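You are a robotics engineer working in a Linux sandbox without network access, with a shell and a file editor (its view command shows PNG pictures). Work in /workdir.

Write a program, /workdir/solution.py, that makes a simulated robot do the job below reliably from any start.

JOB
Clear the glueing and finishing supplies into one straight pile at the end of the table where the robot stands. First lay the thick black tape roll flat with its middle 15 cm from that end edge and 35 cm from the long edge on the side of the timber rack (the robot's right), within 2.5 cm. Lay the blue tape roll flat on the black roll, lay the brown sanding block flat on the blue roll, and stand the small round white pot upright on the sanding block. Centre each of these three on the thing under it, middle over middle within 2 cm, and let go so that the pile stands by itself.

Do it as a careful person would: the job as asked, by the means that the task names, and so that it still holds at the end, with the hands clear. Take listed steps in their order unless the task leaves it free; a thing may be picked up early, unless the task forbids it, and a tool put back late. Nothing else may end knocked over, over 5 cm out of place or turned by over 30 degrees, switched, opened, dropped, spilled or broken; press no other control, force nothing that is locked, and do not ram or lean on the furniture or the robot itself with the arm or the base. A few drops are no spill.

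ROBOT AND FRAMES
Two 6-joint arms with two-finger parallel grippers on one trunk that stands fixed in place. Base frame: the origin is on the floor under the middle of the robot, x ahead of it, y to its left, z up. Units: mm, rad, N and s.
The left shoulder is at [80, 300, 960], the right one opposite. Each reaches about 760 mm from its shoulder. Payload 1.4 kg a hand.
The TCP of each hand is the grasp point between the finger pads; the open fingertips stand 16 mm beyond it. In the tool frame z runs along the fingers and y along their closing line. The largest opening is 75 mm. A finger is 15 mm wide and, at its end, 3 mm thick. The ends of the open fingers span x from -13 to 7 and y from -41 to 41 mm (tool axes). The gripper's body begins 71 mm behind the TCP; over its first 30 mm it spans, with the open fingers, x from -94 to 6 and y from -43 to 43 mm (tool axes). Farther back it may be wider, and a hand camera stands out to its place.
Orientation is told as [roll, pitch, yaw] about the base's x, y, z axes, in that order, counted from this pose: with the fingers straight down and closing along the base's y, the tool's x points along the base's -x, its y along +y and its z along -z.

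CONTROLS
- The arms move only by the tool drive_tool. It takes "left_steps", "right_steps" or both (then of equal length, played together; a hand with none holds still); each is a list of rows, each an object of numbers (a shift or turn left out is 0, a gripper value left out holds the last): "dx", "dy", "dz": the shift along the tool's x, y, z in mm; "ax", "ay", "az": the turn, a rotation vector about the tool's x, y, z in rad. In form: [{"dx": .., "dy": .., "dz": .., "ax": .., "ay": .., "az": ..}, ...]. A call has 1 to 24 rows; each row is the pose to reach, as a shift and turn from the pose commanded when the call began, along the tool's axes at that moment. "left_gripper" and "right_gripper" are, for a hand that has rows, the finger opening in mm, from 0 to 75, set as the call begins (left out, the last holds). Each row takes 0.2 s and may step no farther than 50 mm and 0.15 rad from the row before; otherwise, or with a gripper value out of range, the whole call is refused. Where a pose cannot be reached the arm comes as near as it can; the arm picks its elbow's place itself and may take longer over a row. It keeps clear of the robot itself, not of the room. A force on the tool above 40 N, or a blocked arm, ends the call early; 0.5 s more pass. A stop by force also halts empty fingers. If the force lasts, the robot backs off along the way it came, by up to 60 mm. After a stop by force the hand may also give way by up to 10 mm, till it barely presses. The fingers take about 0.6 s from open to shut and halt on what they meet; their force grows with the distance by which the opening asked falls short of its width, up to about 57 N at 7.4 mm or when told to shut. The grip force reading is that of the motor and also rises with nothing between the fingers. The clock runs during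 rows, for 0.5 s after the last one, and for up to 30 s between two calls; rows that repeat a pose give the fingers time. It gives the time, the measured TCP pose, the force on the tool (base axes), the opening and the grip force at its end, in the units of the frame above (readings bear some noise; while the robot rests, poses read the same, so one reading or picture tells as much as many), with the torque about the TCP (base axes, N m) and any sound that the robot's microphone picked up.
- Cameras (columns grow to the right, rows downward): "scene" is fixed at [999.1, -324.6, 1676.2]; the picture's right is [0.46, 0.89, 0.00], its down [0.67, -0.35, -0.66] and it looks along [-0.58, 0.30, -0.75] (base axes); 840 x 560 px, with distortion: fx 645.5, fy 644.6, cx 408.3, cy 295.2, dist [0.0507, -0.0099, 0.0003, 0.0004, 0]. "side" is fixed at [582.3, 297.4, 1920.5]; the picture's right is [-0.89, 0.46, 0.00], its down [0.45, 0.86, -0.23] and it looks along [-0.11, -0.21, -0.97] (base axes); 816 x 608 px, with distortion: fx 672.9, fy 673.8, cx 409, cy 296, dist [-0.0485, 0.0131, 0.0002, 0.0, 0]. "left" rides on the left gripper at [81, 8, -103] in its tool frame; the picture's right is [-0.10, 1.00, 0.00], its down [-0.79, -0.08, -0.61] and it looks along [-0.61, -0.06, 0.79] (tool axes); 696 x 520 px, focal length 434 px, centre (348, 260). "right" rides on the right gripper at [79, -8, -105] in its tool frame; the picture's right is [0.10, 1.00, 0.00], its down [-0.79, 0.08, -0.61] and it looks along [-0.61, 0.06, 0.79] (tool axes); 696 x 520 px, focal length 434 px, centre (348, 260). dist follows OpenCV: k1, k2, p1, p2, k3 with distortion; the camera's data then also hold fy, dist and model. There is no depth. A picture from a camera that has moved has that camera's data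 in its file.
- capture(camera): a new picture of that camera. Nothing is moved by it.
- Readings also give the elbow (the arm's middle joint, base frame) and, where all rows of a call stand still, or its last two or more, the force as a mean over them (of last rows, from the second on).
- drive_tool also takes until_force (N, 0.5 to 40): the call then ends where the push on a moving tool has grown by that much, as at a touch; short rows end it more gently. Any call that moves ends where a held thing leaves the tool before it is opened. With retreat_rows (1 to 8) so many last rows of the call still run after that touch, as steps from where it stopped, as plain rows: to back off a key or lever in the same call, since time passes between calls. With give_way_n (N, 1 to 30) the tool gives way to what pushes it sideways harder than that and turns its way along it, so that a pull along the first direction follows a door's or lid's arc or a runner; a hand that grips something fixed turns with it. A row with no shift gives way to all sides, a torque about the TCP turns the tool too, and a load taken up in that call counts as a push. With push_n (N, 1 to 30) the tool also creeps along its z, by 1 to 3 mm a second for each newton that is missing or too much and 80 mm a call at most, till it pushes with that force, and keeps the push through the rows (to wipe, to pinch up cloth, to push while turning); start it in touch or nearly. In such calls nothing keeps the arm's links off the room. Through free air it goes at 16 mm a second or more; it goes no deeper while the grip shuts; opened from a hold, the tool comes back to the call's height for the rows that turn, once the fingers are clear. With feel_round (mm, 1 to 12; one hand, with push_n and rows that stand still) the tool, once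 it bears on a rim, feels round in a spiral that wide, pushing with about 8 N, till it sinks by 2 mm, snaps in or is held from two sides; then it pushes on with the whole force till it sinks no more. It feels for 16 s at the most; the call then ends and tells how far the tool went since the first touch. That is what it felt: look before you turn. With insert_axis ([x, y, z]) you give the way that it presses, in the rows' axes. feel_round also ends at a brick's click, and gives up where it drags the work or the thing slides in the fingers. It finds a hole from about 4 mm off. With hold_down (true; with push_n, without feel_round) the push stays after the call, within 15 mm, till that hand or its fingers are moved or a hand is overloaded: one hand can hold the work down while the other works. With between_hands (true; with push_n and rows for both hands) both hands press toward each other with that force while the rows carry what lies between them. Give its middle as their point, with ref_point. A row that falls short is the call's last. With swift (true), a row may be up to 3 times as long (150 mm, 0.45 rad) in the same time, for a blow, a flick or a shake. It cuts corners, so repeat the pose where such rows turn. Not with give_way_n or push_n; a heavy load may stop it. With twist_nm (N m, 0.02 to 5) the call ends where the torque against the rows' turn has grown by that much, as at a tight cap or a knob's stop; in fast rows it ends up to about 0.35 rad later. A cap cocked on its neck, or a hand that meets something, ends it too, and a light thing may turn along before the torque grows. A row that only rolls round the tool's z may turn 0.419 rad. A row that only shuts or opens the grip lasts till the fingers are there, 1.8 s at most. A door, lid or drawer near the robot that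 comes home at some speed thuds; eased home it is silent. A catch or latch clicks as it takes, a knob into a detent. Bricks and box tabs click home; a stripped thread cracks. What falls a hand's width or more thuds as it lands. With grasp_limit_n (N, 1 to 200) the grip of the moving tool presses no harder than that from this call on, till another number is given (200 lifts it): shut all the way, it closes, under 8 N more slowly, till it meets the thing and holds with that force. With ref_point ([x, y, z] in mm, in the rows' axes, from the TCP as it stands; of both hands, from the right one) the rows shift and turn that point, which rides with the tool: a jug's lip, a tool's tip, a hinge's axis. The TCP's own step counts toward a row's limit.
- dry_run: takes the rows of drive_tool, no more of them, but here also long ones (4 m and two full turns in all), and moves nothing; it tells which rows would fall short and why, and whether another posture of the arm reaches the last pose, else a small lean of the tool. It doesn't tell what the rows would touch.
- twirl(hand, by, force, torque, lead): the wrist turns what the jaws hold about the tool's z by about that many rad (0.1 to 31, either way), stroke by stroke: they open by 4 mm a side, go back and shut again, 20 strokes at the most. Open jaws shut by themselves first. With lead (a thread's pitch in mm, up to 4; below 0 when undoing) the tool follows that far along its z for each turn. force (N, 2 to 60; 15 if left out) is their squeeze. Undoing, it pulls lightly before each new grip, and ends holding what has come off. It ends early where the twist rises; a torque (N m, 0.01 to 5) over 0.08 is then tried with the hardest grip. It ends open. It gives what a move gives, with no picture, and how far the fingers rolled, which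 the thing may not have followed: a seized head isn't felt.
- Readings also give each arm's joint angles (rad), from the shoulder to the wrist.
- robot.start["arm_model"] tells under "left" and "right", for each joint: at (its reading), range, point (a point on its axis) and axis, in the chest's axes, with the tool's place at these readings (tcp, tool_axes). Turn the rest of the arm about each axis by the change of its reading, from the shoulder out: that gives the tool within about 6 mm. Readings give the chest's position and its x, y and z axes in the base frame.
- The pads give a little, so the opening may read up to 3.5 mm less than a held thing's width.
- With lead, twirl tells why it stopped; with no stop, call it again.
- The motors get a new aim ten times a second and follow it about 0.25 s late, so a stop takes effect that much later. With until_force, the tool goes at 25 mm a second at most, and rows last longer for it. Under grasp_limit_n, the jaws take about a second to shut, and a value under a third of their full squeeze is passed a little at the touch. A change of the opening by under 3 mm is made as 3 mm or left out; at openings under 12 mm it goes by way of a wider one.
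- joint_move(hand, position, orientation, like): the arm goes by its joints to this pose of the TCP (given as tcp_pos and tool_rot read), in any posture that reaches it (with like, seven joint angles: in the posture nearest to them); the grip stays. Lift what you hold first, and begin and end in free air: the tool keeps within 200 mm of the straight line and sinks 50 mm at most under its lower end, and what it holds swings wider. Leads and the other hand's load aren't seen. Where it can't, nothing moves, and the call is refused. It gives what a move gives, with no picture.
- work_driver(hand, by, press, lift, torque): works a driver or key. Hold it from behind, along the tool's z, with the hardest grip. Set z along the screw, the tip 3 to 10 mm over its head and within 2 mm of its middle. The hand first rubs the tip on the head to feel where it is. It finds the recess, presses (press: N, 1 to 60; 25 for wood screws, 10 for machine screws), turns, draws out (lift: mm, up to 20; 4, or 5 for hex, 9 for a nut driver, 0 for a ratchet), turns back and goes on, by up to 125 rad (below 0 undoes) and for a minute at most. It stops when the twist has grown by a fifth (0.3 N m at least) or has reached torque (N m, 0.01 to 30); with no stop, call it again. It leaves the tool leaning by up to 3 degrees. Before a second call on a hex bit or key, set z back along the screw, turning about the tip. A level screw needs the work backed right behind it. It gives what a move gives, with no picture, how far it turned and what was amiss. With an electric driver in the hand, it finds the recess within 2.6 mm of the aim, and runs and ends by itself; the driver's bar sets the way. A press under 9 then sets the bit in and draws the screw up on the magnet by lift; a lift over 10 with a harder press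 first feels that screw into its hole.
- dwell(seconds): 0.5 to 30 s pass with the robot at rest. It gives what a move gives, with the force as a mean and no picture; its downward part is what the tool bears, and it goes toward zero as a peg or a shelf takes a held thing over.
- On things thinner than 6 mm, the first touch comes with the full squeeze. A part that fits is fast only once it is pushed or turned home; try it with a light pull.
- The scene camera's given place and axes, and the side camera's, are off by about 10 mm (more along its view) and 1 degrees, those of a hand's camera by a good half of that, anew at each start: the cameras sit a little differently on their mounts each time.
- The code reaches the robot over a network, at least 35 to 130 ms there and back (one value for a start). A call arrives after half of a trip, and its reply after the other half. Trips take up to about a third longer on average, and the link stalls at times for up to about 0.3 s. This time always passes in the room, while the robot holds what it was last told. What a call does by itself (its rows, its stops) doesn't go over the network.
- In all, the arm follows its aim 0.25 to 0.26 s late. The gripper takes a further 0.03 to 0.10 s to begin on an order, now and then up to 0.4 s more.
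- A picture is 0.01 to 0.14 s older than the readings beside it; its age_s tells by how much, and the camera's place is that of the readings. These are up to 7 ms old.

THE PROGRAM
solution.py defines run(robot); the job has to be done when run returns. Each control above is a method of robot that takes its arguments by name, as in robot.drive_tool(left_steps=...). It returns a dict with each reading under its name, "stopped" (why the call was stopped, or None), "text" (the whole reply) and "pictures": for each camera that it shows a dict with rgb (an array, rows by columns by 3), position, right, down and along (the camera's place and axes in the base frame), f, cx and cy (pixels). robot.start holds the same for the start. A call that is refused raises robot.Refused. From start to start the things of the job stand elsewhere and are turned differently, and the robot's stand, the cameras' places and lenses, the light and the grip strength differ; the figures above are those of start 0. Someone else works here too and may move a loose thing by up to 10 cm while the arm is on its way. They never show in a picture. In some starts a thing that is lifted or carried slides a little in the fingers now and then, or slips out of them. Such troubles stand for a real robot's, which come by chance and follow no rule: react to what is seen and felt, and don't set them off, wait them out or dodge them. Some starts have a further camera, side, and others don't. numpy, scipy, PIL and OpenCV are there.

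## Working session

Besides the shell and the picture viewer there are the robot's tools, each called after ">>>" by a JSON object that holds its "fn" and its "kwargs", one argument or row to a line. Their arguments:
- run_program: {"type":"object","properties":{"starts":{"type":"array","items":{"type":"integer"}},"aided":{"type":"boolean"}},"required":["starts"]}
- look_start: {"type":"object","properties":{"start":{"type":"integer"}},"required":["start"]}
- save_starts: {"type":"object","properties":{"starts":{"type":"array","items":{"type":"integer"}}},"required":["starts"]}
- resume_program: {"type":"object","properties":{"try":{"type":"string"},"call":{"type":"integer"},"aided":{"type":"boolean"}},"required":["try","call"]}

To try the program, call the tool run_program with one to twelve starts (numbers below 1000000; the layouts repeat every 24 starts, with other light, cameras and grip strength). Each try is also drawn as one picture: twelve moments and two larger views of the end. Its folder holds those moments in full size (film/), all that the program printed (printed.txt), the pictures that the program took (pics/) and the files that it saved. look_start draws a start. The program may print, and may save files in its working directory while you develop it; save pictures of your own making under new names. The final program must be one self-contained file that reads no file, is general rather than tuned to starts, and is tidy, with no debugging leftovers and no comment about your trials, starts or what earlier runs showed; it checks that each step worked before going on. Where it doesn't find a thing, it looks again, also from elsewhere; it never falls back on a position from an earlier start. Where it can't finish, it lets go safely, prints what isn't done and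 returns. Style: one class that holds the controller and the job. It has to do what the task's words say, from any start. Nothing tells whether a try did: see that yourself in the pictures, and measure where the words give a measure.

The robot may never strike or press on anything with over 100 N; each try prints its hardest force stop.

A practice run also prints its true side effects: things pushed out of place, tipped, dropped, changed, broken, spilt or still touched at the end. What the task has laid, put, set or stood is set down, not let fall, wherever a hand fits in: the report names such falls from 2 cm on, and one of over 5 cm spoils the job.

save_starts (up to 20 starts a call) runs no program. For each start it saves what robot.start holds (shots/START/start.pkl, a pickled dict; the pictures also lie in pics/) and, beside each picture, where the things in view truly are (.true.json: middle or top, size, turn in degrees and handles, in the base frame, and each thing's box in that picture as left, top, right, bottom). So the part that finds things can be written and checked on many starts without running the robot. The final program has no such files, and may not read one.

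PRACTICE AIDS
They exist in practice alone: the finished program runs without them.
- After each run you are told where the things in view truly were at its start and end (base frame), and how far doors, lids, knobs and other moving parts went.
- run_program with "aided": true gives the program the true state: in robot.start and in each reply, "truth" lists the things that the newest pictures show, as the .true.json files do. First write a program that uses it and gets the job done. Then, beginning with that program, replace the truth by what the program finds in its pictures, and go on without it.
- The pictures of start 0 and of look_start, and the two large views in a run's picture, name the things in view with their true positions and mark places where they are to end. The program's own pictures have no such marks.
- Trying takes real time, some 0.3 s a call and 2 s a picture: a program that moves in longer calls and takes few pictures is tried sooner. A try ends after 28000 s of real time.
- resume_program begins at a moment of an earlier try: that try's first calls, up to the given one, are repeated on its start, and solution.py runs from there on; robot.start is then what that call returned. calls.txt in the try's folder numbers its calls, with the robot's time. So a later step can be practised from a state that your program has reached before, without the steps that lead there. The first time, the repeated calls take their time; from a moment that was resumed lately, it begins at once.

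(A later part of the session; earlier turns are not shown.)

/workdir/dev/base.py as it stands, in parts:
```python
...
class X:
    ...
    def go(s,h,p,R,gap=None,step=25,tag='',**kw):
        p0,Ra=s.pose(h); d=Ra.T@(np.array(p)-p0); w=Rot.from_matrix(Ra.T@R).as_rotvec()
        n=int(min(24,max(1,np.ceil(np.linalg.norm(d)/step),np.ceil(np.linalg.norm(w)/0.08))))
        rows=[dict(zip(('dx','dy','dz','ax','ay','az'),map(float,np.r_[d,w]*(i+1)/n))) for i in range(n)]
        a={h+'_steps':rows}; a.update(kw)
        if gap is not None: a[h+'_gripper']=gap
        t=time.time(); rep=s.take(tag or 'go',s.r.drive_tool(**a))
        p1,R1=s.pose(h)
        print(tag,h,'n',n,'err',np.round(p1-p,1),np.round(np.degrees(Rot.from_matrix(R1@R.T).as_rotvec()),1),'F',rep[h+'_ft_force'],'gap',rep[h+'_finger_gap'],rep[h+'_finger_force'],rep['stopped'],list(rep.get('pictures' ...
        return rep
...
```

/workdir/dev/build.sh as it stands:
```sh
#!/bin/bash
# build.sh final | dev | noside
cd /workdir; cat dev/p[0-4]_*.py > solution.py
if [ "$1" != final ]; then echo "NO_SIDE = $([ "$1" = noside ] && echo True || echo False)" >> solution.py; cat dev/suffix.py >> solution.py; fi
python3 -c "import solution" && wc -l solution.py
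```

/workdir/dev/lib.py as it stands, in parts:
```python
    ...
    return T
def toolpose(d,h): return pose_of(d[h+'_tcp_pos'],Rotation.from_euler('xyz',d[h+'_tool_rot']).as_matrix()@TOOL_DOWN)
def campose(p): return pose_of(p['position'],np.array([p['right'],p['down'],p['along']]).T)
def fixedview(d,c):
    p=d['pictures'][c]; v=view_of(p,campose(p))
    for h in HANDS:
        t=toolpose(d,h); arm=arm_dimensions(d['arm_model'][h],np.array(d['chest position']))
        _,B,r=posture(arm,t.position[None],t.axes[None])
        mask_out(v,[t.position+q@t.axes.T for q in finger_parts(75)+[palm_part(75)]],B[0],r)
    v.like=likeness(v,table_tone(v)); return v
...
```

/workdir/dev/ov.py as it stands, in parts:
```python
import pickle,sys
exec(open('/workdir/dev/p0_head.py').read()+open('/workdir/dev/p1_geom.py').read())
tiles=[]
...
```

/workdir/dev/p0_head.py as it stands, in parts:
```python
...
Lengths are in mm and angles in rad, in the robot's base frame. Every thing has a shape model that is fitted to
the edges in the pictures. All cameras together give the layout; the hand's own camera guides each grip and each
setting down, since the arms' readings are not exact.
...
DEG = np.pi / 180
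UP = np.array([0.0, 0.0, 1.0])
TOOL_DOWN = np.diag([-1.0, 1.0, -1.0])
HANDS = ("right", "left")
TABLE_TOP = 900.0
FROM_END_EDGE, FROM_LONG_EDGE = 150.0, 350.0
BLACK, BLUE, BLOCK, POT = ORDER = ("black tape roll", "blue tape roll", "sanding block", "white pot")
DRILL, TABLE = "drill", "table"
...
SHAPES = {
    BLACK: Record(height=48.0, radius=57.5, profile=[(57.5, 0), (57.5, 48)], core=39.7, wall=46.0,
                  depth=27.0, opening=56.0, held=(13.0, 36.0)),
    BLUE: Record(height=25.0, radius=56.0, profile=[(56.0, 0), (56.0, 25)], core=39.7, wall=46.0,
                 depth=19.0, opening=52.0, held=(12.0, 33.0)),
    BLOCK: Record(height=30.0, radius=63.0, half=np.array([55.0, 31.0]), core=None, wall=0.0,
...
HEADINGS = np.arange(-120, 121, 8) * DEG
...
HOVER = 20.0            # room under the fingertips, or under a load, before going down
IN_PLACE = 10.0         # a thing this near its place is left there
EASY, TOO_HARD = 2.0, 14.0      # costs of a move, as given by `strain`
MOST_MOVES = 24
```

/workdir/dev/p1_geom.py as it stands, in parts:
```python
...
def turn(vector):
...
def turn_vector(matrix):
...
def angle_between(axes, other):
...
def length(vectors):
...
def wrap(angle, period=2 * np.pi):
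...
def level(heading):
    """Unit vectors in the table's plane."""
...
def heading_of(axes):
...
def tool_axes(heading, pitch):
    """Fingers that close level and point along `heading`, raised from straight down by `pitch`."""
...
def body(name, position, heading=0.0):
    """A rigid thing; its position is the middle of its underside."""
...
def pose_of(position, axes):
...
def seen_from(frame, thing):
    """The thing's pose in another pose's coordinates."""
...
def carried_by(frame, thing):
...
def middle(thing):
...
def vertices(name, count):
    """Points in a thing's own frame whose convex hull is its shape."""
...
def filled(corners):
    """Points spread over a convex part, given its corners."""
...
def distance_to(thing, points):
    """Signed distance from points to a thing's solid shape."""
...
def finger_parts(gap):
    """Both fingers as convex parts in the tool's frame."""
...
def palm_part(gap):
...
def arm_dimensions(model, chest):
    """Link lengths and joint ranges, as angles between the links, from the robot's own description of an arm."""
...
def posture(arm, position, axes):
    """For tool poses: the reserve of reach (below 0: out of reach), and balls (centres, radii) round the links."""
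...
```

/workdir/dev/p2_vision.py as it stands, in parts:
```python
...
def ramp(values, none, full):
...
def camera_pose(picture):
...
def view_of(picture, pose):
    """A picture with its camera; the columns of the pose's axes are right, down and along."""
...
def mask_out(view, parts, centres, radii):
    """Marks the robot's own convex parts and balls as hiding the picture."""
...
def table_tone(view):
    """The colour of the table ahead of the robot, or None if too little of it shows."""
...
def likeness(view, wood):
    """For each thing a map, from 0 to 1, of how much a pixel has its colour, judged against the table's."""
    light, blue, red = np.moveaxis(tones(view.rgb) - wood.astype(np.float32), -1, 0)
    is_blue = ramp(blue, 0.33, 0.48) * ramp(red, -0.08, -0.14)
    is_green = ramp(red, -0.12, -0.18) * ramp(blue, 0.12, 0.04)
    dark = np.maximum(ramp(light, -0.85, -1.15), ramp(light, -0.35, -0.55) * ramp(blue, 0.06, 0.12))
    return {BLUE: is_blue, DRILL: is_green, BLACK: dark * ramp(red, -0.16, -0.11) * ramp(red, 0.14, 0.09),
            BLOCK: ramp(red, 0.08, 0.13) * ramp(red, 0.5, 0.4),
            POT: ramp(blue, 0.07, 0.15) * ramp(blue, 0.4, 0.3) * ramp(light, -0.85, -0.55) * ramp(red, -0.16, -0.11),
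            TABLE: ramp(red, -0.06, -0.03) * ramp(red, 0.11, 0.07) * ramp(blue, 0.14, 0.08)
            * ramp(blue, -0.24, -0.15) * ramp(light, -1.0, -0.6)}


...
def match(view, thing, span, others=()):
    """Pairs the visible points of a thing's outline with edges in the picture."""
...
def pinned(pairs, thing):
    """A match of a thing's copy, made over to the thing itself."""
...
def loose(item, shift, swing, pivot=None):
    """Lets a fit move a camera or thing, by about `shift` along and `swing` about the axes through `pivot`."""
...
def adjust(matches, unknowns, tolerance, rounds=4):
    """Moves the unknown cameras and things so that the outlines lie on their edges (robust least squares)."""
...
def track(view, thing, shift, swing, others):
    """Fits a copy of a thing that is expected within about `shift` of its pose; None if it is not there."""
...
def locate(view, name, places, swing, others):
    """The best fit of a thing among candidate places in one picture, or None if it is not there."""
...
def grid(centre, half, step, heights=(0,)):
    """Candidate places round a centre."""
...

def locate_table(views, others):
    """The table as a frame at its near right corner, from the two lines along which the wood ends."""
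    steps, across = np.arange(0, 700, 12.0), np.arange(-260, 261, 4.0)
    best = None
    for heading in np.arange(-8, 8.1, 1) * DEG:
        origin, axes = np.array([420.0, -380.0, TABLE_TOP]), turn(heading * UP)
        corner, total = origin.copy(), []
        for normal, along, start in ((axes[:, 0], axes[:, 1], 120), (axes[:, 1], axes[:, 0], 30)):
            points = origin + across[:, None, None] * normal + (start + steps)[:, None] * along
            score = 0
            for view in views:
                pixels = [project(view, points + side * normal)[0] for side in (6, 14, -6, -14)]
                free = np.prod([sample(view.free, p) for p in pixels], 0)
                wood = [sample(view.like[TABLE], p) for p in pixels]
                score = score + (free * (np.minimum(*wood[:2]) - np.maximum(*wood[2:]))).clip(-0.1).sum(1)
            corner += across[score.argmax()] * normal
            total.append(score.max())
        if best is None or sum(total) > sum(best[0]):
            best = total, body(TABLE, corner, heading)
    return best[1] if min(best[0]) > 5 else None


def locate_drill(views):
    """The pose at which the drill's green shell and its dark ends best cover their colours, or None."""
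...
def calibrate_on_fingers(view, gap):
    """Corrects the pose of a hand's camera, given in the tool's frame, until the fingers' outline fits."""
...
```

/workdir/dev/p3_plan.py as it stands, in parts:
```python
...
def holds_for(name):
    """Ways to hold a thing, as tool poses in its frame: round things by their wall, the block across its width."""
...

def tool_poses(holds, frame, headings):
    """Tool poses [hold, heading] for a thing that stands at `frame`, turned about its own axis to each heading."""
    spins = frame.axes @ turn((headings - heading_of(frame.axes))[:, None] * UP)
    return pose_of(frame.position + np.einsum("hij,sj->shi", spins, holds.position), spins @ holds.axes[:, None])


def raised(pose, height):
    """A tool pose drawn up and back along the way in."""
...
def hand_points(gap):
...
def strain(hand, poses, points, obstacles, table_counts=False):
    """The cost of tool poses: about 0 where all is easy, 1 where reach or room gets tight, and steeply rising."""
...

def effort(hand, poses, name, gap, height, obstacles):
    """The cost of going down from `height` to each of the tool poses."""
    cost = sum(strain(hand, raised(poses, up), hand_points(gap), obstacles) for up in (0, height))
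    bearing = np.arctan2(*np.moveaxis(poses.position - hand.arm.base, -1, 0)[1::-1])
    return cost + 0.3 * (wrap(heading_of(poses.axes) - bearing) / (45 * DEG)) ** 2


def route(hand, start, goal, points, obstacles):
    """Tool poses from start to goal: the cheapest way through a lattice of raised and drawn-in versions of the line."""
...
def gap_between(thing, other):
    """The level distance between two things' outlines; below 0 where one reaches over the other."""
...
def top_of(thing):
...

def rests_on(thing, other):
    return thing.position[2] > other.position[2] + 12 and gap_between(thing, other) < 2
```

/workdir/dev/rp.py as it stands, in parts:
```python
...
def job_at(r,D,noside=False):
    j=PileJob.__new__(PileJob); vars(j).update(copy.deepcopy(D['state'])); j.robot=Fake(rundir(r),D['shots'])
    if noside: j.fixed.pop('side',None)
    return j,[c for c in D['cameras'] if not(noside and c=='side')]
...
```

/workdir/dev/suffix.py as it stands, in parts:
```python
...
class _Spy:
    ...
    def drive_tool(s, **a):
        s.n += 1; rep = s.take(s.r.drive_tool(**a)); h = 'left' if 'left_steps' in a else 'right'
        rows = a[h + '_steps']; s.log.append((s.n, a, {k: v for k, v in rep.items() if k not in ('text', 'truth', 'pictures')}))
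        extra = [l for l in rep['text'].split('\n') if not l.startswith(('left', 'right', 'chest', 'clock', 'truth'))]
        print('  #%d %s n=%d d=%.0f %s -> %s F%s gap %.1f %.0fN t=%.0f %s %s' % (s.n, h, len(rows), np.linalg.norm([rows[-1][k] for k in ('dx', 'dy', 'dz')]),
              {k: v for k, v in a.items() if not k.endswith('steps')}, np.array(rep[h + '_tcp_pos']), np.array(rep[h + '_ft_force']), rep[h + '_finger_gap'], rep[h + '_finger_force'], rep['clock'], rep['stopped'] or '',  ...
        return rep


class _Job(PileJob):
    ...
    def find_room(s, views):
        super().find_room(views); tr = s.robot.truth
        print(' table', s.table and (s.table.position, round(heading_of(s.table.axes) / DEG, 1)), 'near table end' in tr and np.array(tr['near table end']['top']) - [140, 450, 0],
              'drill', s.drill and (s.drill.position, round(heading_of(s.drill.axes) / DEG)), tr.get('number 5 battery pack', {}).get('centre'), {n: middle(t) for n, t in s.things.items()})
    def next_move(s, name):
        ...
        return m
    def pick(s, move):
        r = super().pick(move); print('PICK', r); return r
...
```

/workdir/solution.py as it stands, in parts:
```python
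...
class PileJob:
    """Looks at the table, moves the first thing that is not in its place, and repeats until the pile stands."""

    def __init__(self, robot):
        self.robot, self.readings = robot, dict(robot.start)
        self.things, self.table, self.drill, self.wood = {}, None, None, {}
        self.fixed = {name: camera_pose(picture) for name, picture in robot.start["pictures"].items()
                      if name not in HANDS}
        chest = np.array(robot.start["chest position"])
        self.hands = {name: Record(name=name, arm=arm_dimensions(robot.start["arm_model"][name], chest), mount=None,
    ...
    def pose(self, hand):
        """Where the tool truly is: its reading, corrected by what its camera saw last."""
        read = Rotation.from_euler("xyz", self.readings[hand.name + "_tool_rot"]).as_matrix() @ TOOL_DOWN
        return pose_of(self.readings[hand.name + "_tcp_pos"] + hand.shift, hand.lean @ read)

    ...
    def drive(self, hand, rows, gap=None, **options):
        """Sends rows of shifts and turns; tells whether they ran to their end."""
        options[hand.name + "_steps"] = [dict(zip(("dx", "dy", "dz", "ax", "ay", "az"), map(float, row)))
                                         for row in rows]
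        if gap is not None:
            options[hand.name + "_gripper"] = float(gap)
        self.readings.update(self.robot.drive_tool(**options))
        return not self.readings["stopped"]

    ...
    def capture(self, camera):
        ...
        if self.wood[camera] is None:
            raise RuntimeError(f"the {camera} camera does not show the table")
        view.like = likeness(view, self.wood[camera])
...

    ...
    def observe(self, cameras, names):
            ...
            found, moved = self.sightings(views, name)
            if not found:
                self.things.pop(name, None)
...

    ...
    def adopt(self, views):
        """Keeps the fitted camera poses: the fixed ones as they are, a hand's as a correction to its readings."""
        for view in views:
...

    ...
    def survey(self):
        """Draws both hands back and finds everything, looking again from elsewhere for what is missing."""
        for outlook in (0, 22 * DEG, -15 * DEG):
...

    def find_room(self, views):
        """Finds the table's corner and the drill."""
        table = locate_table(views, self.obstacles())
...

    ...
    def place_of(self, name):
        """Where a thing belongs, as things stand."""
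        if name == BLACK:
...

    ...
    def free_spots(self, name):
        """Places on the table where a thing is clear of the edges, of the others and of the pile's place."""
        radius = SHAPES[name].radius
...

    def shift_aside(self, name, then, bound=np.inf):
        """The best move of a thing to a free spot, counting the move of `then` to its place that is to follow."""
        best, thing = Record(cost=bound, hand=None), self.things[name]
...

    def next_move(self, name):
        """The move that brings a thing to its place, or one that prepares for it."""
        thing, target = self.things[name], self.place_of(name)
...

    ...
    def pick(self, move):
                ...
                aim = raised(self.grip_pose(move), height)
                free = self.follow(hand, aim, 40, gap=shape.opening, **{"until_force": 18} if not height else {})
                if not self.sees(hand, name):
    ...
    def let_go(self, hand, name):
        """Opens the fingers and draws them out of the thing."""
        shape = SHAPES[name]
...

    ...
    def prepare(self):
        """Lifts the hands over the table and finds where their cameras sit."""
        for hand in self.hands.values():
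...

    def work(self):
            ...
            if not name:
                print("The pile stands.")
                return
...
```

```bash
cd /workdir/dev; python3 - <<'E'
p='p2_vision.py'; s=open(p).read()
s=s.replace("POT: ramp(blue, 0.07, 0.15) * ramp(blue, 0.4, 0.3) * ramp(light, -0.85, -0.55) * ramp(red, -0.16, -0.11),",
"POT: ramp(blue, 0.04, 0.13) * ramp(blue, 0.4, 0.3) * ramp(light, -1.05, -0.7) * ramp(red, -0.16, -0.11),")
open(p,'w').write(s)
p='p0_head.py'; s=open(p).read()
s=s.replace("IN_PLACE = 10.0 ","SLACK = 12.0            # what the joints' friction swallows of a lift that follows a descent\nIN_PLACE = 10.0 ")
open(p,'w').write(s)
p='p3_plan.py'; s=open(p).read()
s=s.replace("def effort(hand, poses, name, gap, height, obstacles):\n    \"\"\"The cost of going down from `height` to each of the tool poses.\"\"\"\n    cost = sum(strain(hand, raised(poses, up), hand_points(gap), obstacles) for up in (0, height))",
'''def effort(hand, poses, thing, obstacles):
    """The cost of going down to, or coming up from, each of the tool poses at a thing."""
    shape = SHAPES[thing.name]
    around = [other for other in obstacles if other.name != thing.name and not rests_on(thing, other)]
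    cost = sum(strain(hand, raised(poses, up), hand_points(shape.opening), around) for up in (0, shape.depth + HOVER))''')
s=s.replace("    return thing.position[2] > other.position[2] + 12 and gap_between(thing, other) < 2","    return other.name != DRILL and thing.position[2] > other.position[2] + 12 and gap_between(thing, other) < 2")
s=s.replace('''def rests_on(''','''def lowest(thing):
    return thing.position[2] + (vertices(thing.name, 24) @ thing.axes[2]).min()


def tilt_of(thing):
    return np.arccos(min(thing.axes[2, 2], 1))


def rests_on(''')
s=s.replace('''def tool_poses(''','''def chosen(poses, index):
    return pose_of(poses.position[index], poses.axes[index])


def tool_poses(''')
open(p,'w').write(s)
E
cat > p4_job.py <<'E'


# ---------------------------------------------------------------- the job

class PileJob:
    """Looks at the table, moves the first thing that is not in its place, and repeats until the pile stands."""

    def __init__(self, robot):
        self.robot, self.readings = robot, dict(robot.start)
        self.things, self.table, self.drill, self.wood = {}, None, None, {}
        self.fixed = {name: camera_pose(picture) for name, picture in robot.start["pictures"].items()
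                      if name not in HANDS}
        chest = np.array(robot.start["chest position"])
        self.hands = {name: Record(name=name, arm=arm_dimensions(robot.start["arm_model"][name], chest), mount=None,
                                   lean=np.eye(3), shift=np.zeros(3), at_rest=None, load=None) for name in HANDS}

    # ------------------------------------------------------------ arms

    def pose(self, hand):
        """Where the tool truly is: its reading, corrected by what its camera saw last."""
        read = Rotation.from_euler("xyz", self.readings[hand.name + "_tool_rot"]).as_matrix() @ TOOL_DOWN
        return pose_of(self.readings[hand.name + "_tcp_pos"] + hand.shift, hand.lean @ read)

    def gap(self, hand):
        return self.readings[hand.name + "_finger_gap"]

    def is_at(self, hand, pose, distance):
        now = self.pose(hand)
        return length(pose.position - now.position) + 150 * angle_between(pose.axes, now.axes) < distance

    def drive(self, hand, rows, gap=None, **options):
        """Sends rows of shifts and turns; tells whether they ran to their end."""
        options[hand.name + "_steps"] = [dict(zip(("dx", "dy", "dz", "ax", "ay", "az"), map(float, row)))
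                                         for row in rows]
        if gap is not None:
            options[hand.name + "_gripper"] = float(gap)
        self.readings.update(self.robot.drive_tool(**options))
        return not self.readings["stopped"]

    def follow(self, hand, way, speed, **options):
        """Moves the tool through one or more poses, easing in and out, as far as one call goes."""
        now = self.pose(hand)
        rows = np.c_[(way.position.reshape(-1, 3) - now.position) @ hand.lean.T @ now.axes,
                     turn_vector(now.axes.T @ way.axes.reshape(-1, 3, 3))]
        rows = np.vstack([np.zeros(6), rows])
        steps = np.diff(rows, axis=0)
        time = np.r_[0, np.cumsum(np.maximum(length(steps[:, :3]) / speed, length(steps[:, 3:]) / 0.42))]
        total = min(time[-1], 4.2)
        share = np.linspace(0, 1, int(total / 0.2) + 3)[1:]
        marks = total * (share - 0.07 * np.sin(2 * np.pi * share))
        return self.drive(hand, np.transpose([np.interp(marks, time, column) for column in rows.T]), **options)

    def set_fingers(self, hand, gap):
        self.drive(hand, np.zeros((6, 6)), gap)

    def rise(self, hand, height):
        """Draws the tool up and back along the way in, first straight up to take out the joints' friction."""
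        now = self.pose(hand)
        goal = raised(now, height)
        self.follow(hand, pose_of(np.array([now.position, goal.position]) + SLACK * UP, [now.axes, goal.axes]), 40)
        if self.pose(hand).position[2] < goal.position[2] - 6:
            self.follow(hand, goal, 40)

    def head_for(self, hand, goal, gap=None):
        """One call's worth of the way round everything to a pose; tells whether nothing stopped it."""
        points, load = hand_points(max(self.gap(hand), gap or 0)), hand.load
        if load:
            points = np.vstack([points, load.position + filled(vertices(load.name, 16)) @ load.axes.T])
        way = route(hand, self.pose(hand), goal, points, self.obstacles(*self.loads()))
        return self.follow(hand, way, 45 if load else 130, gap=gap)

    def travel(self, hand, goal, gap=None):
        """Takes an empty hand to a pose; tells whether it got there."""
        for _ in range(4):
            if self.is_at(hand, goal, 20) or not self.head_for(hand, goal, gap):
                break
        return self.is_at(hand, goal, 40)

    def rest_pose(self, hand, outlook=0.0):
        """Drawn back and high, with the camera on the table; `outlook` turns it further towards the middle."""
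        inward = -np.sign(hand.arm.base[1]) * (12 * DEG + outlook)
        return pose_of(hand.arm.base * [1, 1, 0] + 270 * level(inward / 2) + (TABLE_TOP + 190) * UP,
                       tool_axes(inward, 24 * DEG))

    def draw_back(self, outlook=0.0):
        for hand in self.hands.values():
            hand.lean, hand.shift = hand.at_rest or (hand.lean, hand.shift)
            if not any(self.travel(hand, self.rest_pose(hand, outlook)) for _ in range(2)):
                raise RuntimeError(f"the {hand.name} arm is blocked")

    # ------------------------------------------------------------ seeing

    def calibrate(self, hand, picture):
        """Finds where the hand's camera truly sits, from the fingers in its picture; returns its given place."""
        tool, camera = self.pose(hand), camera_pose(picture)
        given = pose_of((camera.position - tool.position) @ tool.axes, tool.axes.T @ camera.axes)
        view = view_of(picture, given)
        if calibrate_on_fingers(view, self.gap(hand)):
            hand.mount = pose_of(view.position, view.axes)
        return given

    def capture(self, camera):
        picture = self.robot.capture(camera=camera)["pictures"][camera]
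        own = self.hands.get(camera)
        view = view_of(picture, carried_by(self.pose(own), own.mount) if own else self.fixed[camera])
        view.camera, view.hand = camera, own
        for hand in self.hands.values():
            tool, gap = self.pose(hand), self.gap(hand)
            _, centres, radii = posture(hand.arm, tool.position[None], tool.axes[None])
            parts = [tool.position + part @ tool.axes.T for part in finger_parts(gap) + [palm_part(gap)]]
            mask_out(view, parts, centres[0], radii * (hand is not own))
        if self.wood.get(camera) is None:
            self.wood[camera] = table_tone(view)
        if self.wood[camera] is None:
            raise RuntimeError(f"the {camera} camera does not show the table")
        view.like = likeness(view, self.wood[camera])
        return view

    def loads(self):
        return {hand.load.name: hand for hand in self.hands.values() if hand.load}

    def obstacles(self, *besides):
        return [thing for name, thing in self.things.items() if name not in besides] + [self.drill] * bool(self.drill)

    def is_covered(self, name):
        return any(rests_on(other, self.things[name]) for other in self.things.values()
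                   if other.name not in self.loads())

    def sightings_near(self, view, name):
        """The match of a thing about where it was last seen, or None. A load may have turned in the fingers."""
        known, others = self.things[name], self.obstacles(name)
        if name not in self.loads():
            return track(view, known, 14, 3 * DEG, others) or not self.is_covered(name) and locate(
                view, name, grid(known.position, 36, 6, (-10, 0, 10)), 3 * DEG, others)
        tool = self.pose(self.loads()[name])
        for angle in np.array([0, 15, -15, 30, -30, 50, -50]) * DEG:
            turned = pose_of(tool.position, tool.axes @ turn([0, angle, 0]))
            result = track(view, carried_by(turned, seen_from(tool, known)), 14, 10 * DEG, others)
            if result:
                return result
        return None

    def sightings_anywhere(self, views, name):
        """Searches the table and the tops of the others for a thing, and keeps the matches that agree."""
        others = self.obstacles(name)
        places = [grid((630, 0, TABLE_TOP), (230, 520), 8)]
        places += [grid(top_of(other), 48, 8) for other in others if other.name != DRILL and self.table]
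        found = [locate(view, name, np.vstack(places), 3 * DEG if view.hand or self.table else DEG, others)
                 for view in views]
        found = [result for result in found if result]
        groups = [[b for b in found if length(a.thing.position - b.thing.position) < 60] for a in found]
        found = max(groups, key=lambda group: sum(result.merit for result in group), default=[])
        if found:
            best = max(found, key=lambda result: result.merit + (not result.view.hand))
            self.things[name] = Record(**vars(best.thing))
        return found

    def settle(self, thing):
        """Puts a thing that was seen to lie about flat onto the table or the thing under it; tells if it did."""
        heights = [TABLE_TOP] + [top_of(other)[2] for other in self.obstacles(thing.name, *self.loads())
                                 if other.name != DRILL and self.table and gap_between(thing, other) < 0]
        height = min(heights, key=lambda z: abs(z - thing.position[2]))
        flat = not self.table or abs(height - thing.position[2]) < 11 and tilt_of(thing) < 7 * DEG
        if flat:
            thing.position, thing.axes = np.array([*middle(thing)[:2], height]), turn(heading_of(thing.axes) * UP)
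        return flat

    def observe(self, cameras, names):
        """Takes pictures and fits the hands and the named things to all of them; what has gone is forgotten."""
        views = [self.capture(camera) for camera in cameras]
        for name, hand in self.loads().items():
            self.things[name] = carried_by(self.pose(hand), hand.load)
        matches, seen = [], []
        for name in sorted(names, key=ORDER.index, reverse=True):
            known = name in self.things
            found = [result for result in (self.sightings_near(view, name) for view in views if known) if result]
            if not found and name not in self.loads():
                found = self.sightings_anywhere(views, name)
                if not found and known and max(match(view, self.things[name], 3, self.obstacles()).seen
                                               for view in views) > 0.33:
                    del self.things[name]
            matches += [pinned(result, self.things[name]) for result in found]
            seen[:0] = [self.things[name]] if found else []
        cameras = self.loose_cameras(views)
        adrift = [thing for thing in seen if not self.is_covered(thing.name)]
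        if adrift and self.table:
            matches = self.bundle(views, matches, cameras, seen, adrift)
        adrift = [thing for thing in seen if thing.name in self.loads() or not self.settle(thing)]
        if seen:
            self.bundle(views, matches, cameras, seen, adrift)
            self.adopt(views)
        return views

    def loose_cameras(self, views):
        """The cameras as unknowns: the hands' always, the fixed ones until the room is known."""
        return [loose(view, 5, 2.5 * DEG, self.pose(view.hand).position) if view.hand else loose(view, 7, 0.5 * DEG)
                for view in views if view.hand or not self.table]

    def bundle(self, views, matches, cameras, things, adrift):
        """Fits cameras and things together. Things slide on their level, unless adrift; the rest are landmarks."""
        unknowns = list(cameras)
        for thing in things:
            free, sided = any(thing is other for other in adrift), thing.name in (BLOCK, TABLE)
            unknowns.append(loose(thing, 15 * np.array([1, 1, free]), 8 * DEG * np.array([free, free, sided]),
                                  thing.position if thing.name == TABLE else middle(thing)))
        for tolerance in (60, 15, 4):
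            adjust(matches, unknowns, tolerance, 2)
        landmarks = self.obstacles(DRILL, *self.loads(), *(thing.name for thing in things))
        landmarks = [thing for thing in landmarks + [self.table] * bool(self.table) if thing.name != DRILL]
        for span in (8, 5, 3):
            matches = [match(view, thing, span, self.obstacles()) for view in views
                       for thing in things + landmarks * bool(view.hand)]
            matches = [pairs for pairs in matches if len(pairs.points) >= 10]
            adjust(matches, unknowns, 0.7 * span, 2)
        return matches

    def adopt(self, views):
        """Keeps the fitted camera poses: the fixed ones as they are, a hand's as a correction to its readings."""
        for view in views:
            hand = view.hand
            if not hand:
                self.fixed[view.camera] = pose_of(view.position, view.axes)
                continue
            before, axes = self.pose(hand), view.axes @ hand.mount.axes.T
            hand.lean = axes @ before.axes.T @ hand.lean
            hand.shift = hand.shift + view.position - axes @ hand.mount.position - before.position
            if hand.load:
                hand.load = seen_from(self.pose(hand), self.things[hand.load.name])

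    def sees(self, hand, *names):
        self.observe([hand.name, *self.fixed], names)
        return all(name in self.things for name in names)

    def still_holds(self, hand):
        """Tells by the fingers' gap whether the load is still there."""
        low, high = SHAPES[hand.load.name].held
        if not low <= self.gap(hand) <= high:
            print(f"The {hand.load.name} slipped out of the fingers.")
            del self.things[hand.load.name]
            hand.load = None
        return bool(hand.load)

    def survey(self):
        """Draws both hands back and finds everything, looking again from elsewhere for what is missing."""
        for outlook in (0, 22 * DEG, -15 * DEG):
            self.draw_back(outlook)
            views = self.observe([*self.fixed, *HANDS], ORDER)
            if not self.table and self.things:
                self.find_room(views)
            if self.table and len(self.things) == len(ORDER):
                return
        missing = [name for name in ORDER if name not in self.things] + ["table's corner"] * (not self.table)
        raise RuntimeError("not found: " + ", ".join(missing))

    def find_room(self, views):
        """Finds the table's corner and the drill, and with them fixes the cameras' places."""
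        table = locate_table(views)
        if table:
            self.bundle(views, [], self.loose_cameras(views), [*self.things.values(), table], ())
            self.adopt(views)
            self.table, self.drill = table, locate_drill(views)
            for hand in self.hands.values():
                hand.at_rest = hand.lean, hand.shift

    # ------------------------------------------------------------ deciding

    def place_of(self, name):
        """Where a thing belongs, as things stand."""
        if name == BLACK:
            return body(name, self.table.position + self.table.axes @ (FROM_END_EDGE, FROM_LONG_EDGE, 0))
        return body(name, top_of(self.things[ORDER[ORDER.index(name) - 1]]))

    def undone(self, tolerance=IN_PLACE):
        """The things from the first one on that is not in its place."""
        for count, name in enumerate(ORDER):
            if not self.table or name not in self.things or name in self.loads():
                return ORDER[count:]
            off = self.things[name].position - self.place_of(name).position
            if length(off[:2]) > tolerance or abs(off[2]) > 5 or tilt_of(self.things[name]) > 5 * DEG:
                return ORDER[count:]
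        return ()

    def plan(self, thing, target, obstacles, keep=None):
        """The cheapest way to move a thing to a target: hand, hold and heading. The hand `keep` stays as it is."""
        holds, moves = holds_for(thing.name), []
        headings = wrap(heading_of(thing.axes) + np.array([0, np.pi])) if thing.name == BLOCK else HEADINGS
        for hand in [keep] if keep else self.hands.values():
            poses, now = tool_poses(holds, thing, headings), self.pose(hand)
            ends = effort(hand, tool_poses(holds, target, HEADINGS), target, obstacles)
            cost = effort(hand, poses, thing, obstacles) + (holds.cost + ends.min(1))[:, None]
            change = length(poses.position - now.position + 40 * UP) / 120 + angle_between(poses.axes, now.axes) / 0.7
            hold, heading = np.unravel_index((cost + bool(keep) * change).argmin(), cost.shape)
            moves.append(Record(name=thing.name, target=target, hand=hand, cost=cost[hold, heading],
                                heading=headings[heading], hold=chosen(holds, [hold])))
        return min(moves, key=lambda move: move.cost)

    def free_spots(self, name):
        """Places on the table where a thing is clear of the edges, of the others and of the pile's place."""
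        spots = grid((160, 350, 0), (90, 400), 45)
        spots = self.table.position + spots[spots[:, :2].min(1) >= 70] @ self.table.axes.T
        taken = self.obstacles(name) + [self.place_of(BLACK)]
        room = np.min([distance_to(other, spots + 12 * UP) for other in taken], 0)
        return [body(name, spot) for spot in spots[room > SHAPES[name].radius + 22]]

    def shift_aside(self, name, then, bound=np.inf):
        """The best move of a thing to a free spot, counting the move of `then` to its place that is to follow."""
        best, thing = Record(cost=bound, hand=None), self.things[name]
        for spot in self.free_spots(name):
            move = self.plan(thing, spot, self.obstacles())
            move.cost += 1 + length(spot.position - thing.position) / 400
            if then and move.cost < best.cost:
                spot.axes = turn(np.arctan2(*(spot.position - move.hand.arm.base)[1::-1]) * UP)
                move.cost += self.plan(spot if then == name else self.things[then], self.place_of(then),
                                       self.obstacles(name) + [spot]).cost
            if move.cost < best.cost:
                best = move
        return best

    def next_move(self, name):
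        """The move that brings a thing to its place, or one that prepares for it."""
        thing, target = self.things[name], self.place_of(name)
        later = [self.things[other] for other in ORDER[ORDER.index(name) + 1:]]
        in_the_way = [other for other in later if rests_on(other, thing)
                      or gap_between(other, target) < 8 and top_of(other)[2] > target.position[2] + 2]
        if in_the_way:
            in_the_way += [other for other in later if any(rests_on(other, below) for below in in_the_way)]
            return self.shift_aside(max(in_the_way, key=lambda other: other.position[2]).name, None)
        best = self.plan(thing, target, self.obstacles())
        for other in [thing] + later:
            if best.cost > EASY and (other is thing or
                                     self.plan(thing, target, self.obstacles(other.name)).cost + 1.5 < best.cost):
                move = self.shift_aside(other.name, name, best.cost)
                best = move if move.hand else best
        return best

    # ------------------------------------------------------------ handling

    def grip_pose(self, move, height=0.0):
        """The tool's pose for a move's hold on the thing as last seen, or a height above it on the way in."""
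        thing = self.things[move.name]
        heading = move.heading + (wrap(heading_of(thing.axes) - move.heading, np.pi) if move.name == BLOCK else 0)
        return raised(chosen(tool_poses(move.hold, thing, np.array([heading])), (0, 0)), height)

    def hover(self, move):
        """Brings the open hand over a thing, planning anew if it has been moved; returns the move or None."""
        hand, name, shape = move.hand, move.name, SHAPES[move.name]
        for _ in range(4):
            if not (self.travel(hand, self.grip_pose(move, shape.depth + HOVER), shape.opening)
                    and self.sees(hand, name)):
                break
            cost, move = move.cost, self.plan(self.things[name], move.target, self.obstacles(), hand)
            if move.cost > min(cost + EASY, TOO_HARD):
                break
            if self.is_at(hand, self.grip_pose(move, shape.depth + HOVER), 35):
                return move
        return None

    def reach_in(self, move):
        """Lowers the open fingers to their hold in two steps, each checked by sight; tells if they are there."""
        hand, name, shape = move.hand, move.name, SHAPES[move.name]
        for height, tolerance, touch in ((shape.depth + 7, 3.0, {}), (0, 4.5, {"until_force": 18})):
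            for _ in range(4):
                aim = self.grip_pose(move, height)
                self.follow(hand, aim, 40, gap=shape.opening, **touch)
                if not self.sees(hand, name) or length(self.grip_pose(move, height).position - aim.position) > 15:
                    return False
                off = self.grip_pose(move, height).position - self.pose(hand).position
                if abs(off @ aim.axes[:, 1]) < tolerance and length(off) < 1.6 * tolerance:
                    break
            if length(off) > 8:
                return False
        return True

    def pick(self, move):
        """Shuts the fingers on the thing between them and lifts it a little; tells if it is in the hand."""
        hand = move.hand
        self.set_fingers(hand, 0)
        hand.load = seen_from(self.pose(hand), self.things[move.name])
        if self.still_holds(hand):
            self.rise(hand, HOVER)
        return bool(hand.load)

    def put_pose(self, hand, target):
        """The cheapest tool pose that holds the load about level on a target, and its cost."""
        load, now = hand.load, self.pose(hand)
        tilts = np.array([0, -2, 2, 4]) * DEG
        axes = turn(-tilts[:, None] * [0, 1, 0]) @ turn(-heading_of(load.axes.T) * UP) @ load.axes.T
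        lifts = SHAPES[load.name].radius * abs(np.sin(tilts))[:, None] * UP
        poses = tool_poses(pose_of(lifts - axes @ load.position, axes), target, HEADINGS)
        cost = effort(hand, poses, target, self.obstacles()) + 0.5 * (tilts[:, None] / (3 * DEG)) ** 2
        change = angle_between(poses.axes, now.axes) / (15 * DEG) * (length(poses.position - now.position).min() < 60)
        best = np.unravel_index((cost + change).argmin(), cost.shape)
        return chosen(poses, best), cost[best]

    def put(self, hand, target, below=()):
        """Carries the load to a target, or onto the things `below`, and sets it down; tells if it stands there."""
        name, pressed = hand.load.name, False
        for attempt in range(24):
            if not self.still_holds(hand) or not self.sees(hand, name, *below):
                break
            if below:
                if self.undone(1.6 * IN_PLACE)[0] != name:
                    break
                target = self.place_of(name)
            aim, cost = self.put_pose(hand, target)
            off = length((self.things[name].position - target.position)[:2])
            room, allowed = lowest(self.things[name]) - target.position[2], 3 + attempt / 4
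            if off < allowed + 3 and room < (5 if pressed else 1.5):
                return True
            pressed = False
            if cost > TOO_HARD:
                break
            if off < allowed and room < 14:
                pressed = not self.follow(hand, pose_of(aim.position - 4 * UP, aim.axes), 20, until_force=12)
            elif room < 3 and off < 30:
                self.rise(hand, 10)
            elif self.is_at(hand, raised(aim, HOVER), 35):
                self.follow(hand, pose_of(aim.position + 8 * UP, aim.axes), 35)
            else:
                self.head_for(hand, raised(aim, HOVER))
        return False

    def put_aside(self, hand):
        """Sets the load down on the nearest free spot that suits."""
        here = self.things[hand.load.name].position
        spots = self.free_spots(hand.load.name)
        spots.sort(key=lambda spot: self.put_pose(hand, spot)[1] + length(spot.position - here) / 150)
        for spot in spots[:2]:
            if not hand.load or self.put(hand, spot):
                return
        if hand.load:
            now = self.pose(hand)
            self.follow(hand, pose_of(now.position - (now.position[2] - TABLE_TOP) * UP, now.axes), 35, until_force=12)

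    def let_go(self, hand, name):
        """Opens the fingers and draws them out of the thing."""
        self.set_fingers(hand, SHAPES[name].opening)
        if hand.load:
            hand.load = None
            self.settle(self.things[name])
        self.rise(hand, SHAPES[name].depth + HOVER)

    def carry_out(self, move):
        """Tries one move, and leaves the hand empty and clear. The next survey tells what came of it."""
        hand, name = move.hand, move.name
        to_place = name in self.undone()[:1] and length(move.target.position - self.place_of(name).position) < 1
        move = self.hover(move)
        if not move:
            return
        if self.reach_in(move) and self.pick(move):
            if not self.put(hand, move.target, ORDER[:ORDER.index(name)] * to_place) and hand.load:
                self.put_aside(hand)
        self.let_go(hand, name)

    # ------------------------------------------------------------ the whole

    def prepare(self):
        """Lifts the hands over the table and finds where their cameras sit."""
        for hand in self.hands.values():
            given = self.calibrate(hand, self.robot.start["pictures"][hand.name])
            now, rest = self.pose(hand), self.rest_pose(hand)
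            above = [min(now.position[0], rest.position[0]), now.position[1], TABLE_TOP + 110]
            self.follow(hand, pose_of([above, rest.position], [now.axes, rest.axes]), 130, gap=75)
            if not hand.mount:
                self.calibrate(hand, self.robot.capture(camera=hand.name)["pictures"][hand.name])
            hand.mount = hand.mount or given

    def build(self):
        self.prepare()
        for _ in range(MOST_MOVES):
            self.survey()
            if not self.undone():
                return
            move = self.next_move(self.undone()[0])
            if move.cost > TOO_HARD:
                raise RuntimeError(f"no safe way to move the {self.undone()[0]}")
            self.carry_out(move)
        self.survey()

    def give_up(self):
        """Sets down whatever is held and draws the hands back."""
        for name, hand in self.loads().items():
            self.put_aside(hand)
            self.let_go(hand, name)
        self.draw_back()

    def work(self):
        for stage in (self.build, self.give_up):
            try:
                stage()
                break
            except (RuntimeError, self.robot.Refused) as trouble:
                print(f"Cannot go on: {trouble}.")
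        left = self.undone()
        print("Not done: placing the " + ", the ".join(left) + "." if left else "The pile stands.")


def run(robot):
    PileJob(robot).work()
E
sed -i 's/def locate_table(views, others):/def locate_table(views):/' p2_vision.py
python3 - <<'E'
p='suffix.py'; s=open(p).read()
s=s.replace("' | '.join(extra)[:200]","' | '.join(e for e in extra if e != rep['stopped'])[:200]").replace("rep['stopped'] or ''","(rep['stopped'] or '')[:90]")
s=s.replace("""    def pick(s, move):""","""    def hover(s, move):
        r = super().hover(move); print('HOVER', r and 'cost %.1f pitch %.0f heading %.0f' % (r.cost, np.arcsin(r.hold.axes[0, 0, 2]) / DEG, r.heading / DEG)); return r
    def reach_in(s, move):
        r = super().reach_in(move); print('REACH', r); return r
    def pick(s, move):""")
s=s.replace("{n: middle(t) for n, t in s.things.items()})","'')")
open(p,'w').write(s)
p='rp.py'; s=open(p).read()
s=s.replace("    if noside: j.fixed","    for h in j.hands.values(): vars(h).setdefault('at_rest',None)\n    if noside: j.fixed")
open(p,'w').write(s)
E
./build.sh dev; python3 rp.py 4 0 7 16 32 33 37 40 | cut -c1-170; python3 rp.py 4 -n 7 16 27 32 33 37 | cut -c1-170
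```

```text
1266 solution.py
obs 0 r lean[0.4 0.5 1.9] shift[ 2.3 -1.7 -1.4] l lean[0.8 1.7 2.8] shift[-0.4 -0.  -0.7]
    black [626.2 -87.8 924. ] tilt [ 0. -0.] ERR[ 3.2  0.2 -0. ] true tilt 0 sc 0.92/1.00 si 0.96/1.00 ri 0.97/0.66 le 0.94/0.41
    blue [651.9 158.7 912.5] tilt [ 0. -0.] ERR[ 2.9 -0.3  0.5] true tilt 0 sc 1.00/1.00 si 1.00/1.00 ri 1.00/0.53 le 0.97/0.99
    block [501.8 174.9 915. ] tilt [-0.  0.] ERR[ 2.8 -1.1 -0. ] true tilt 0 sc 1.00/1.00 si 1.00/1.00 ri 1.00/0.47 le 0.94/0.89
    pot [ 450.4 -295.   922.5] tilt [-0. -0.] ERR[ 3.4 -0.  -0.5] true tilt 0 sc 1.00/1.00 si 1.00/1.00 ri 0.99/1.00 le 0.00/0.00
obs 7 r lean[-3.2  2.9  2.5] shift[ 2.6 -4.  -4.9]
    black [546.4 -10.  944.9] tilt [-1.  -0.2] ERR[ 2.4 -0.  -1.1] true tilt 3 ri 0.92/0.49 sc 0.98/0.55 si 0.86/0.70
obs 16 l lean[ 0.9  2.4 -0. ] shift[ 2.7  3.7 -8.9]
    blue [541.7   0.8 982.3] tilt [-1.6 -0.8] ERR[ 2.7 -0.2  0.3] true tilt 3 le 0.94/0.62 sc 1.00/0.75 si 0.96/0.66
    black [552.5  -3.8 924. ] tilt [ 0. -0.] ERR[ 2.5  0.2 -0. ] true tilt 0 le 0.81/0.18 sc 0.92/0.56 si 0.86/0.38
obs 32 r lean[-0.5  1.1  2. ] shift[ 2.3  0.9 -3.8]
    pot [ 449.8 -295.   922.5] tilt [ 0. -0.] ERR[ 2.8 -0.  -0.5] true tilt 0 ri 0.76/0.90 sc 0.92/0.88 si 1.00/0.76
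obs 33 r lean[-0.7  1.5  1.6] shift[ 2.3  0.1 -3.7]
    pot [ 449.9 -294.8  922.5] tilt [ 0. -0.] ERR[ 2.9  0.2 -0.5] true tilt 0 ri 0.82/0.91 sc 0.93/0.81 si 0.94/0.68
obs 37 r lean[-1.5  0.6  2.1] shift[ 4.  -1.2 -4.5]
    pot [ 547.5  -11.  1045.9] tilt [-1.2  0.9] ERR[ 2.5 -0.   0.9] true tilt 2 ri 0.87/0.84 sc 1.00/0.47 si 1.00/0.64
    black [552.5  -3.8 924. ] tilt [0. 0.] ERR[2.5 0.2 0. ] true tilt 0 ri 0.00/0.00 sc 1.00/0.40 si 0.88/0.34
    blue [555.2  -4.8 960.5] tilt [ 0. -0.] ERR[3.2 0.2 0.5] true tilt 0 ri 0.00/0.00 sc 1.00/0.60 si 0.79/0.41
    block [556.7  -7.7 988. ] tilt [ 0. -0.] ERR[ 2.7  0.3 -0. ] true tilt 0 ri 0.94/0.21 sc 0.73/0.56 si 0.91/0.71
obs 40 r lean[0.1 0.5 2.1] shift[ 2.4  0.7 -0.9] l lean[0.5 1.9 2.4] shift[-0.3  2.7 -0.6]
    black [552.7  -3.7 924. ] tilt [ 0. -0.] ERR[2.7 0.3 0. ] true tilt 0 sc 0.98/0.41 si 0.88/0.35 ri 1.00/0.43 le 1.00/0.29
    blue [554.9  -4.8 960.5] tilt [-0. -0.] ERR[2.9 0.2 0.5] true tilt 0 sc 0.98/0.54 si 0.78/0.44 ri 0.94/0.47 le 0.90/0.26
    block [556.5  -8.3 988. ] tilt [-0. -0.] ERR[ 2.5 -0.3 -0. ] true tilt 0 sc 0.71/0.53 si 0.96/0.61 ri 0.82/0.64 le 1.00/0.31
    pot [ 559.7   -3.9 1025.5] tilt [ 0. -0.] ERR[ 2.7  0.1 -0.5] true tilt 0 sc 1.00/1.00 si 0.98/1.00 ri 1.00/0.77 le 0.00/0.00
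obs 7 r lean[-2.7  3.6  2.5] shift[ 2.5 -4.  -5.7]
    black [546.2  -9.8 944.7] tilt [-0.2 -0.8] ERR[ 2.2  0.2 -1.3] true tilt 3 ri 0.90/0.49 sc 0.98/0.55
obs 16 l lean[0.9 2.3 0.3] shift[ 2.6  3.7 -8.4]
    blue [542.1   0.6 982.6] tilt [-2. -1.] ERR[ 3.1 -0.4  0.6] true tilt 3 le 0.96/0.64 sc 1.00/0.76
    black [552.9  -4.  924. ] tilt [ 0. -0.] ERR[ 2.9 -0.  -0. ] true tilt 0 le 0.81/0.18 sc 0.94/0.56
obs 27 l lean[0.8 1.7 2.8] shift[ 3.7  2.1 -6.8]
    block [ 546.6   -1.5 1007.9] tilt [ 0.9 -1.8] ERR[ 3.6 -0.5 -0.1] true tilt 2 le 0.75/0.89 sc 0.95/0.55
    black [552.7  -3.7 924. ] tilt [0. 0.] ERR[ 2.7  0.3 -0. ] true tilt 0 le 0.75/0.03 sc 0.98/0.40
    blue [556.   -5.6 960.5] tilt [-0. -0.] ERR[ 4.  -0.6  0.5] true tilt 0 le 0.91/0.20 sc 1.00/0.65
obs 32 r lean[-0.6  1.2  2. ] shift[ 2.1  1.1 -3.7]
    pot [ 449.7 -294.8  922.5] tilt [0. 0.] ERR[ 2.7  0.2 -0.5] true tilt 0 ri 0.74/0.90 sc 0.91/0.88
obs 33 r lean[-0.7  1.4  1.6] shift[ 2.2  0.2 -3.7]
    pot [ 449.8 -294.8  922.5] tilt [ 0. -0.] ERR[ 2.8  0.2 -0.5] true tilt 0 ri 0.84/0.91 sc 0.93/0.81
obs 37 r lean[-2.9  1.4  3.5] shift[ 5.1 -1.1 -3.4]
    pot [ 548.   -11.  1046.1] tilt [-0.7  2. ] ERR[ 3.  -0.   1.1] true tilt 2 ri 0.87/0.84 sc 1.00/0.46
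    black [552.6  -3.8 924. ] tilt [ 0. -0.] ERR[ 2.6  0.2 -0. ] true tilt 0 ri 0.00/0.00 sc 1.00/0.41
    blue [555.7  -5.3 960.5] tilt [-0. -0.] ERR[ 3.7 -0.3  0.5] true tilt 0 ri 0.00/0.00 sc 1.00/0.60
    block [556.3  -9.9 988. ] tilt [0. 0.] ERR[ 2.3 -1.9  0. ] true tilt 0 ri 0.93/0.19 sc 0.82/0.55
```

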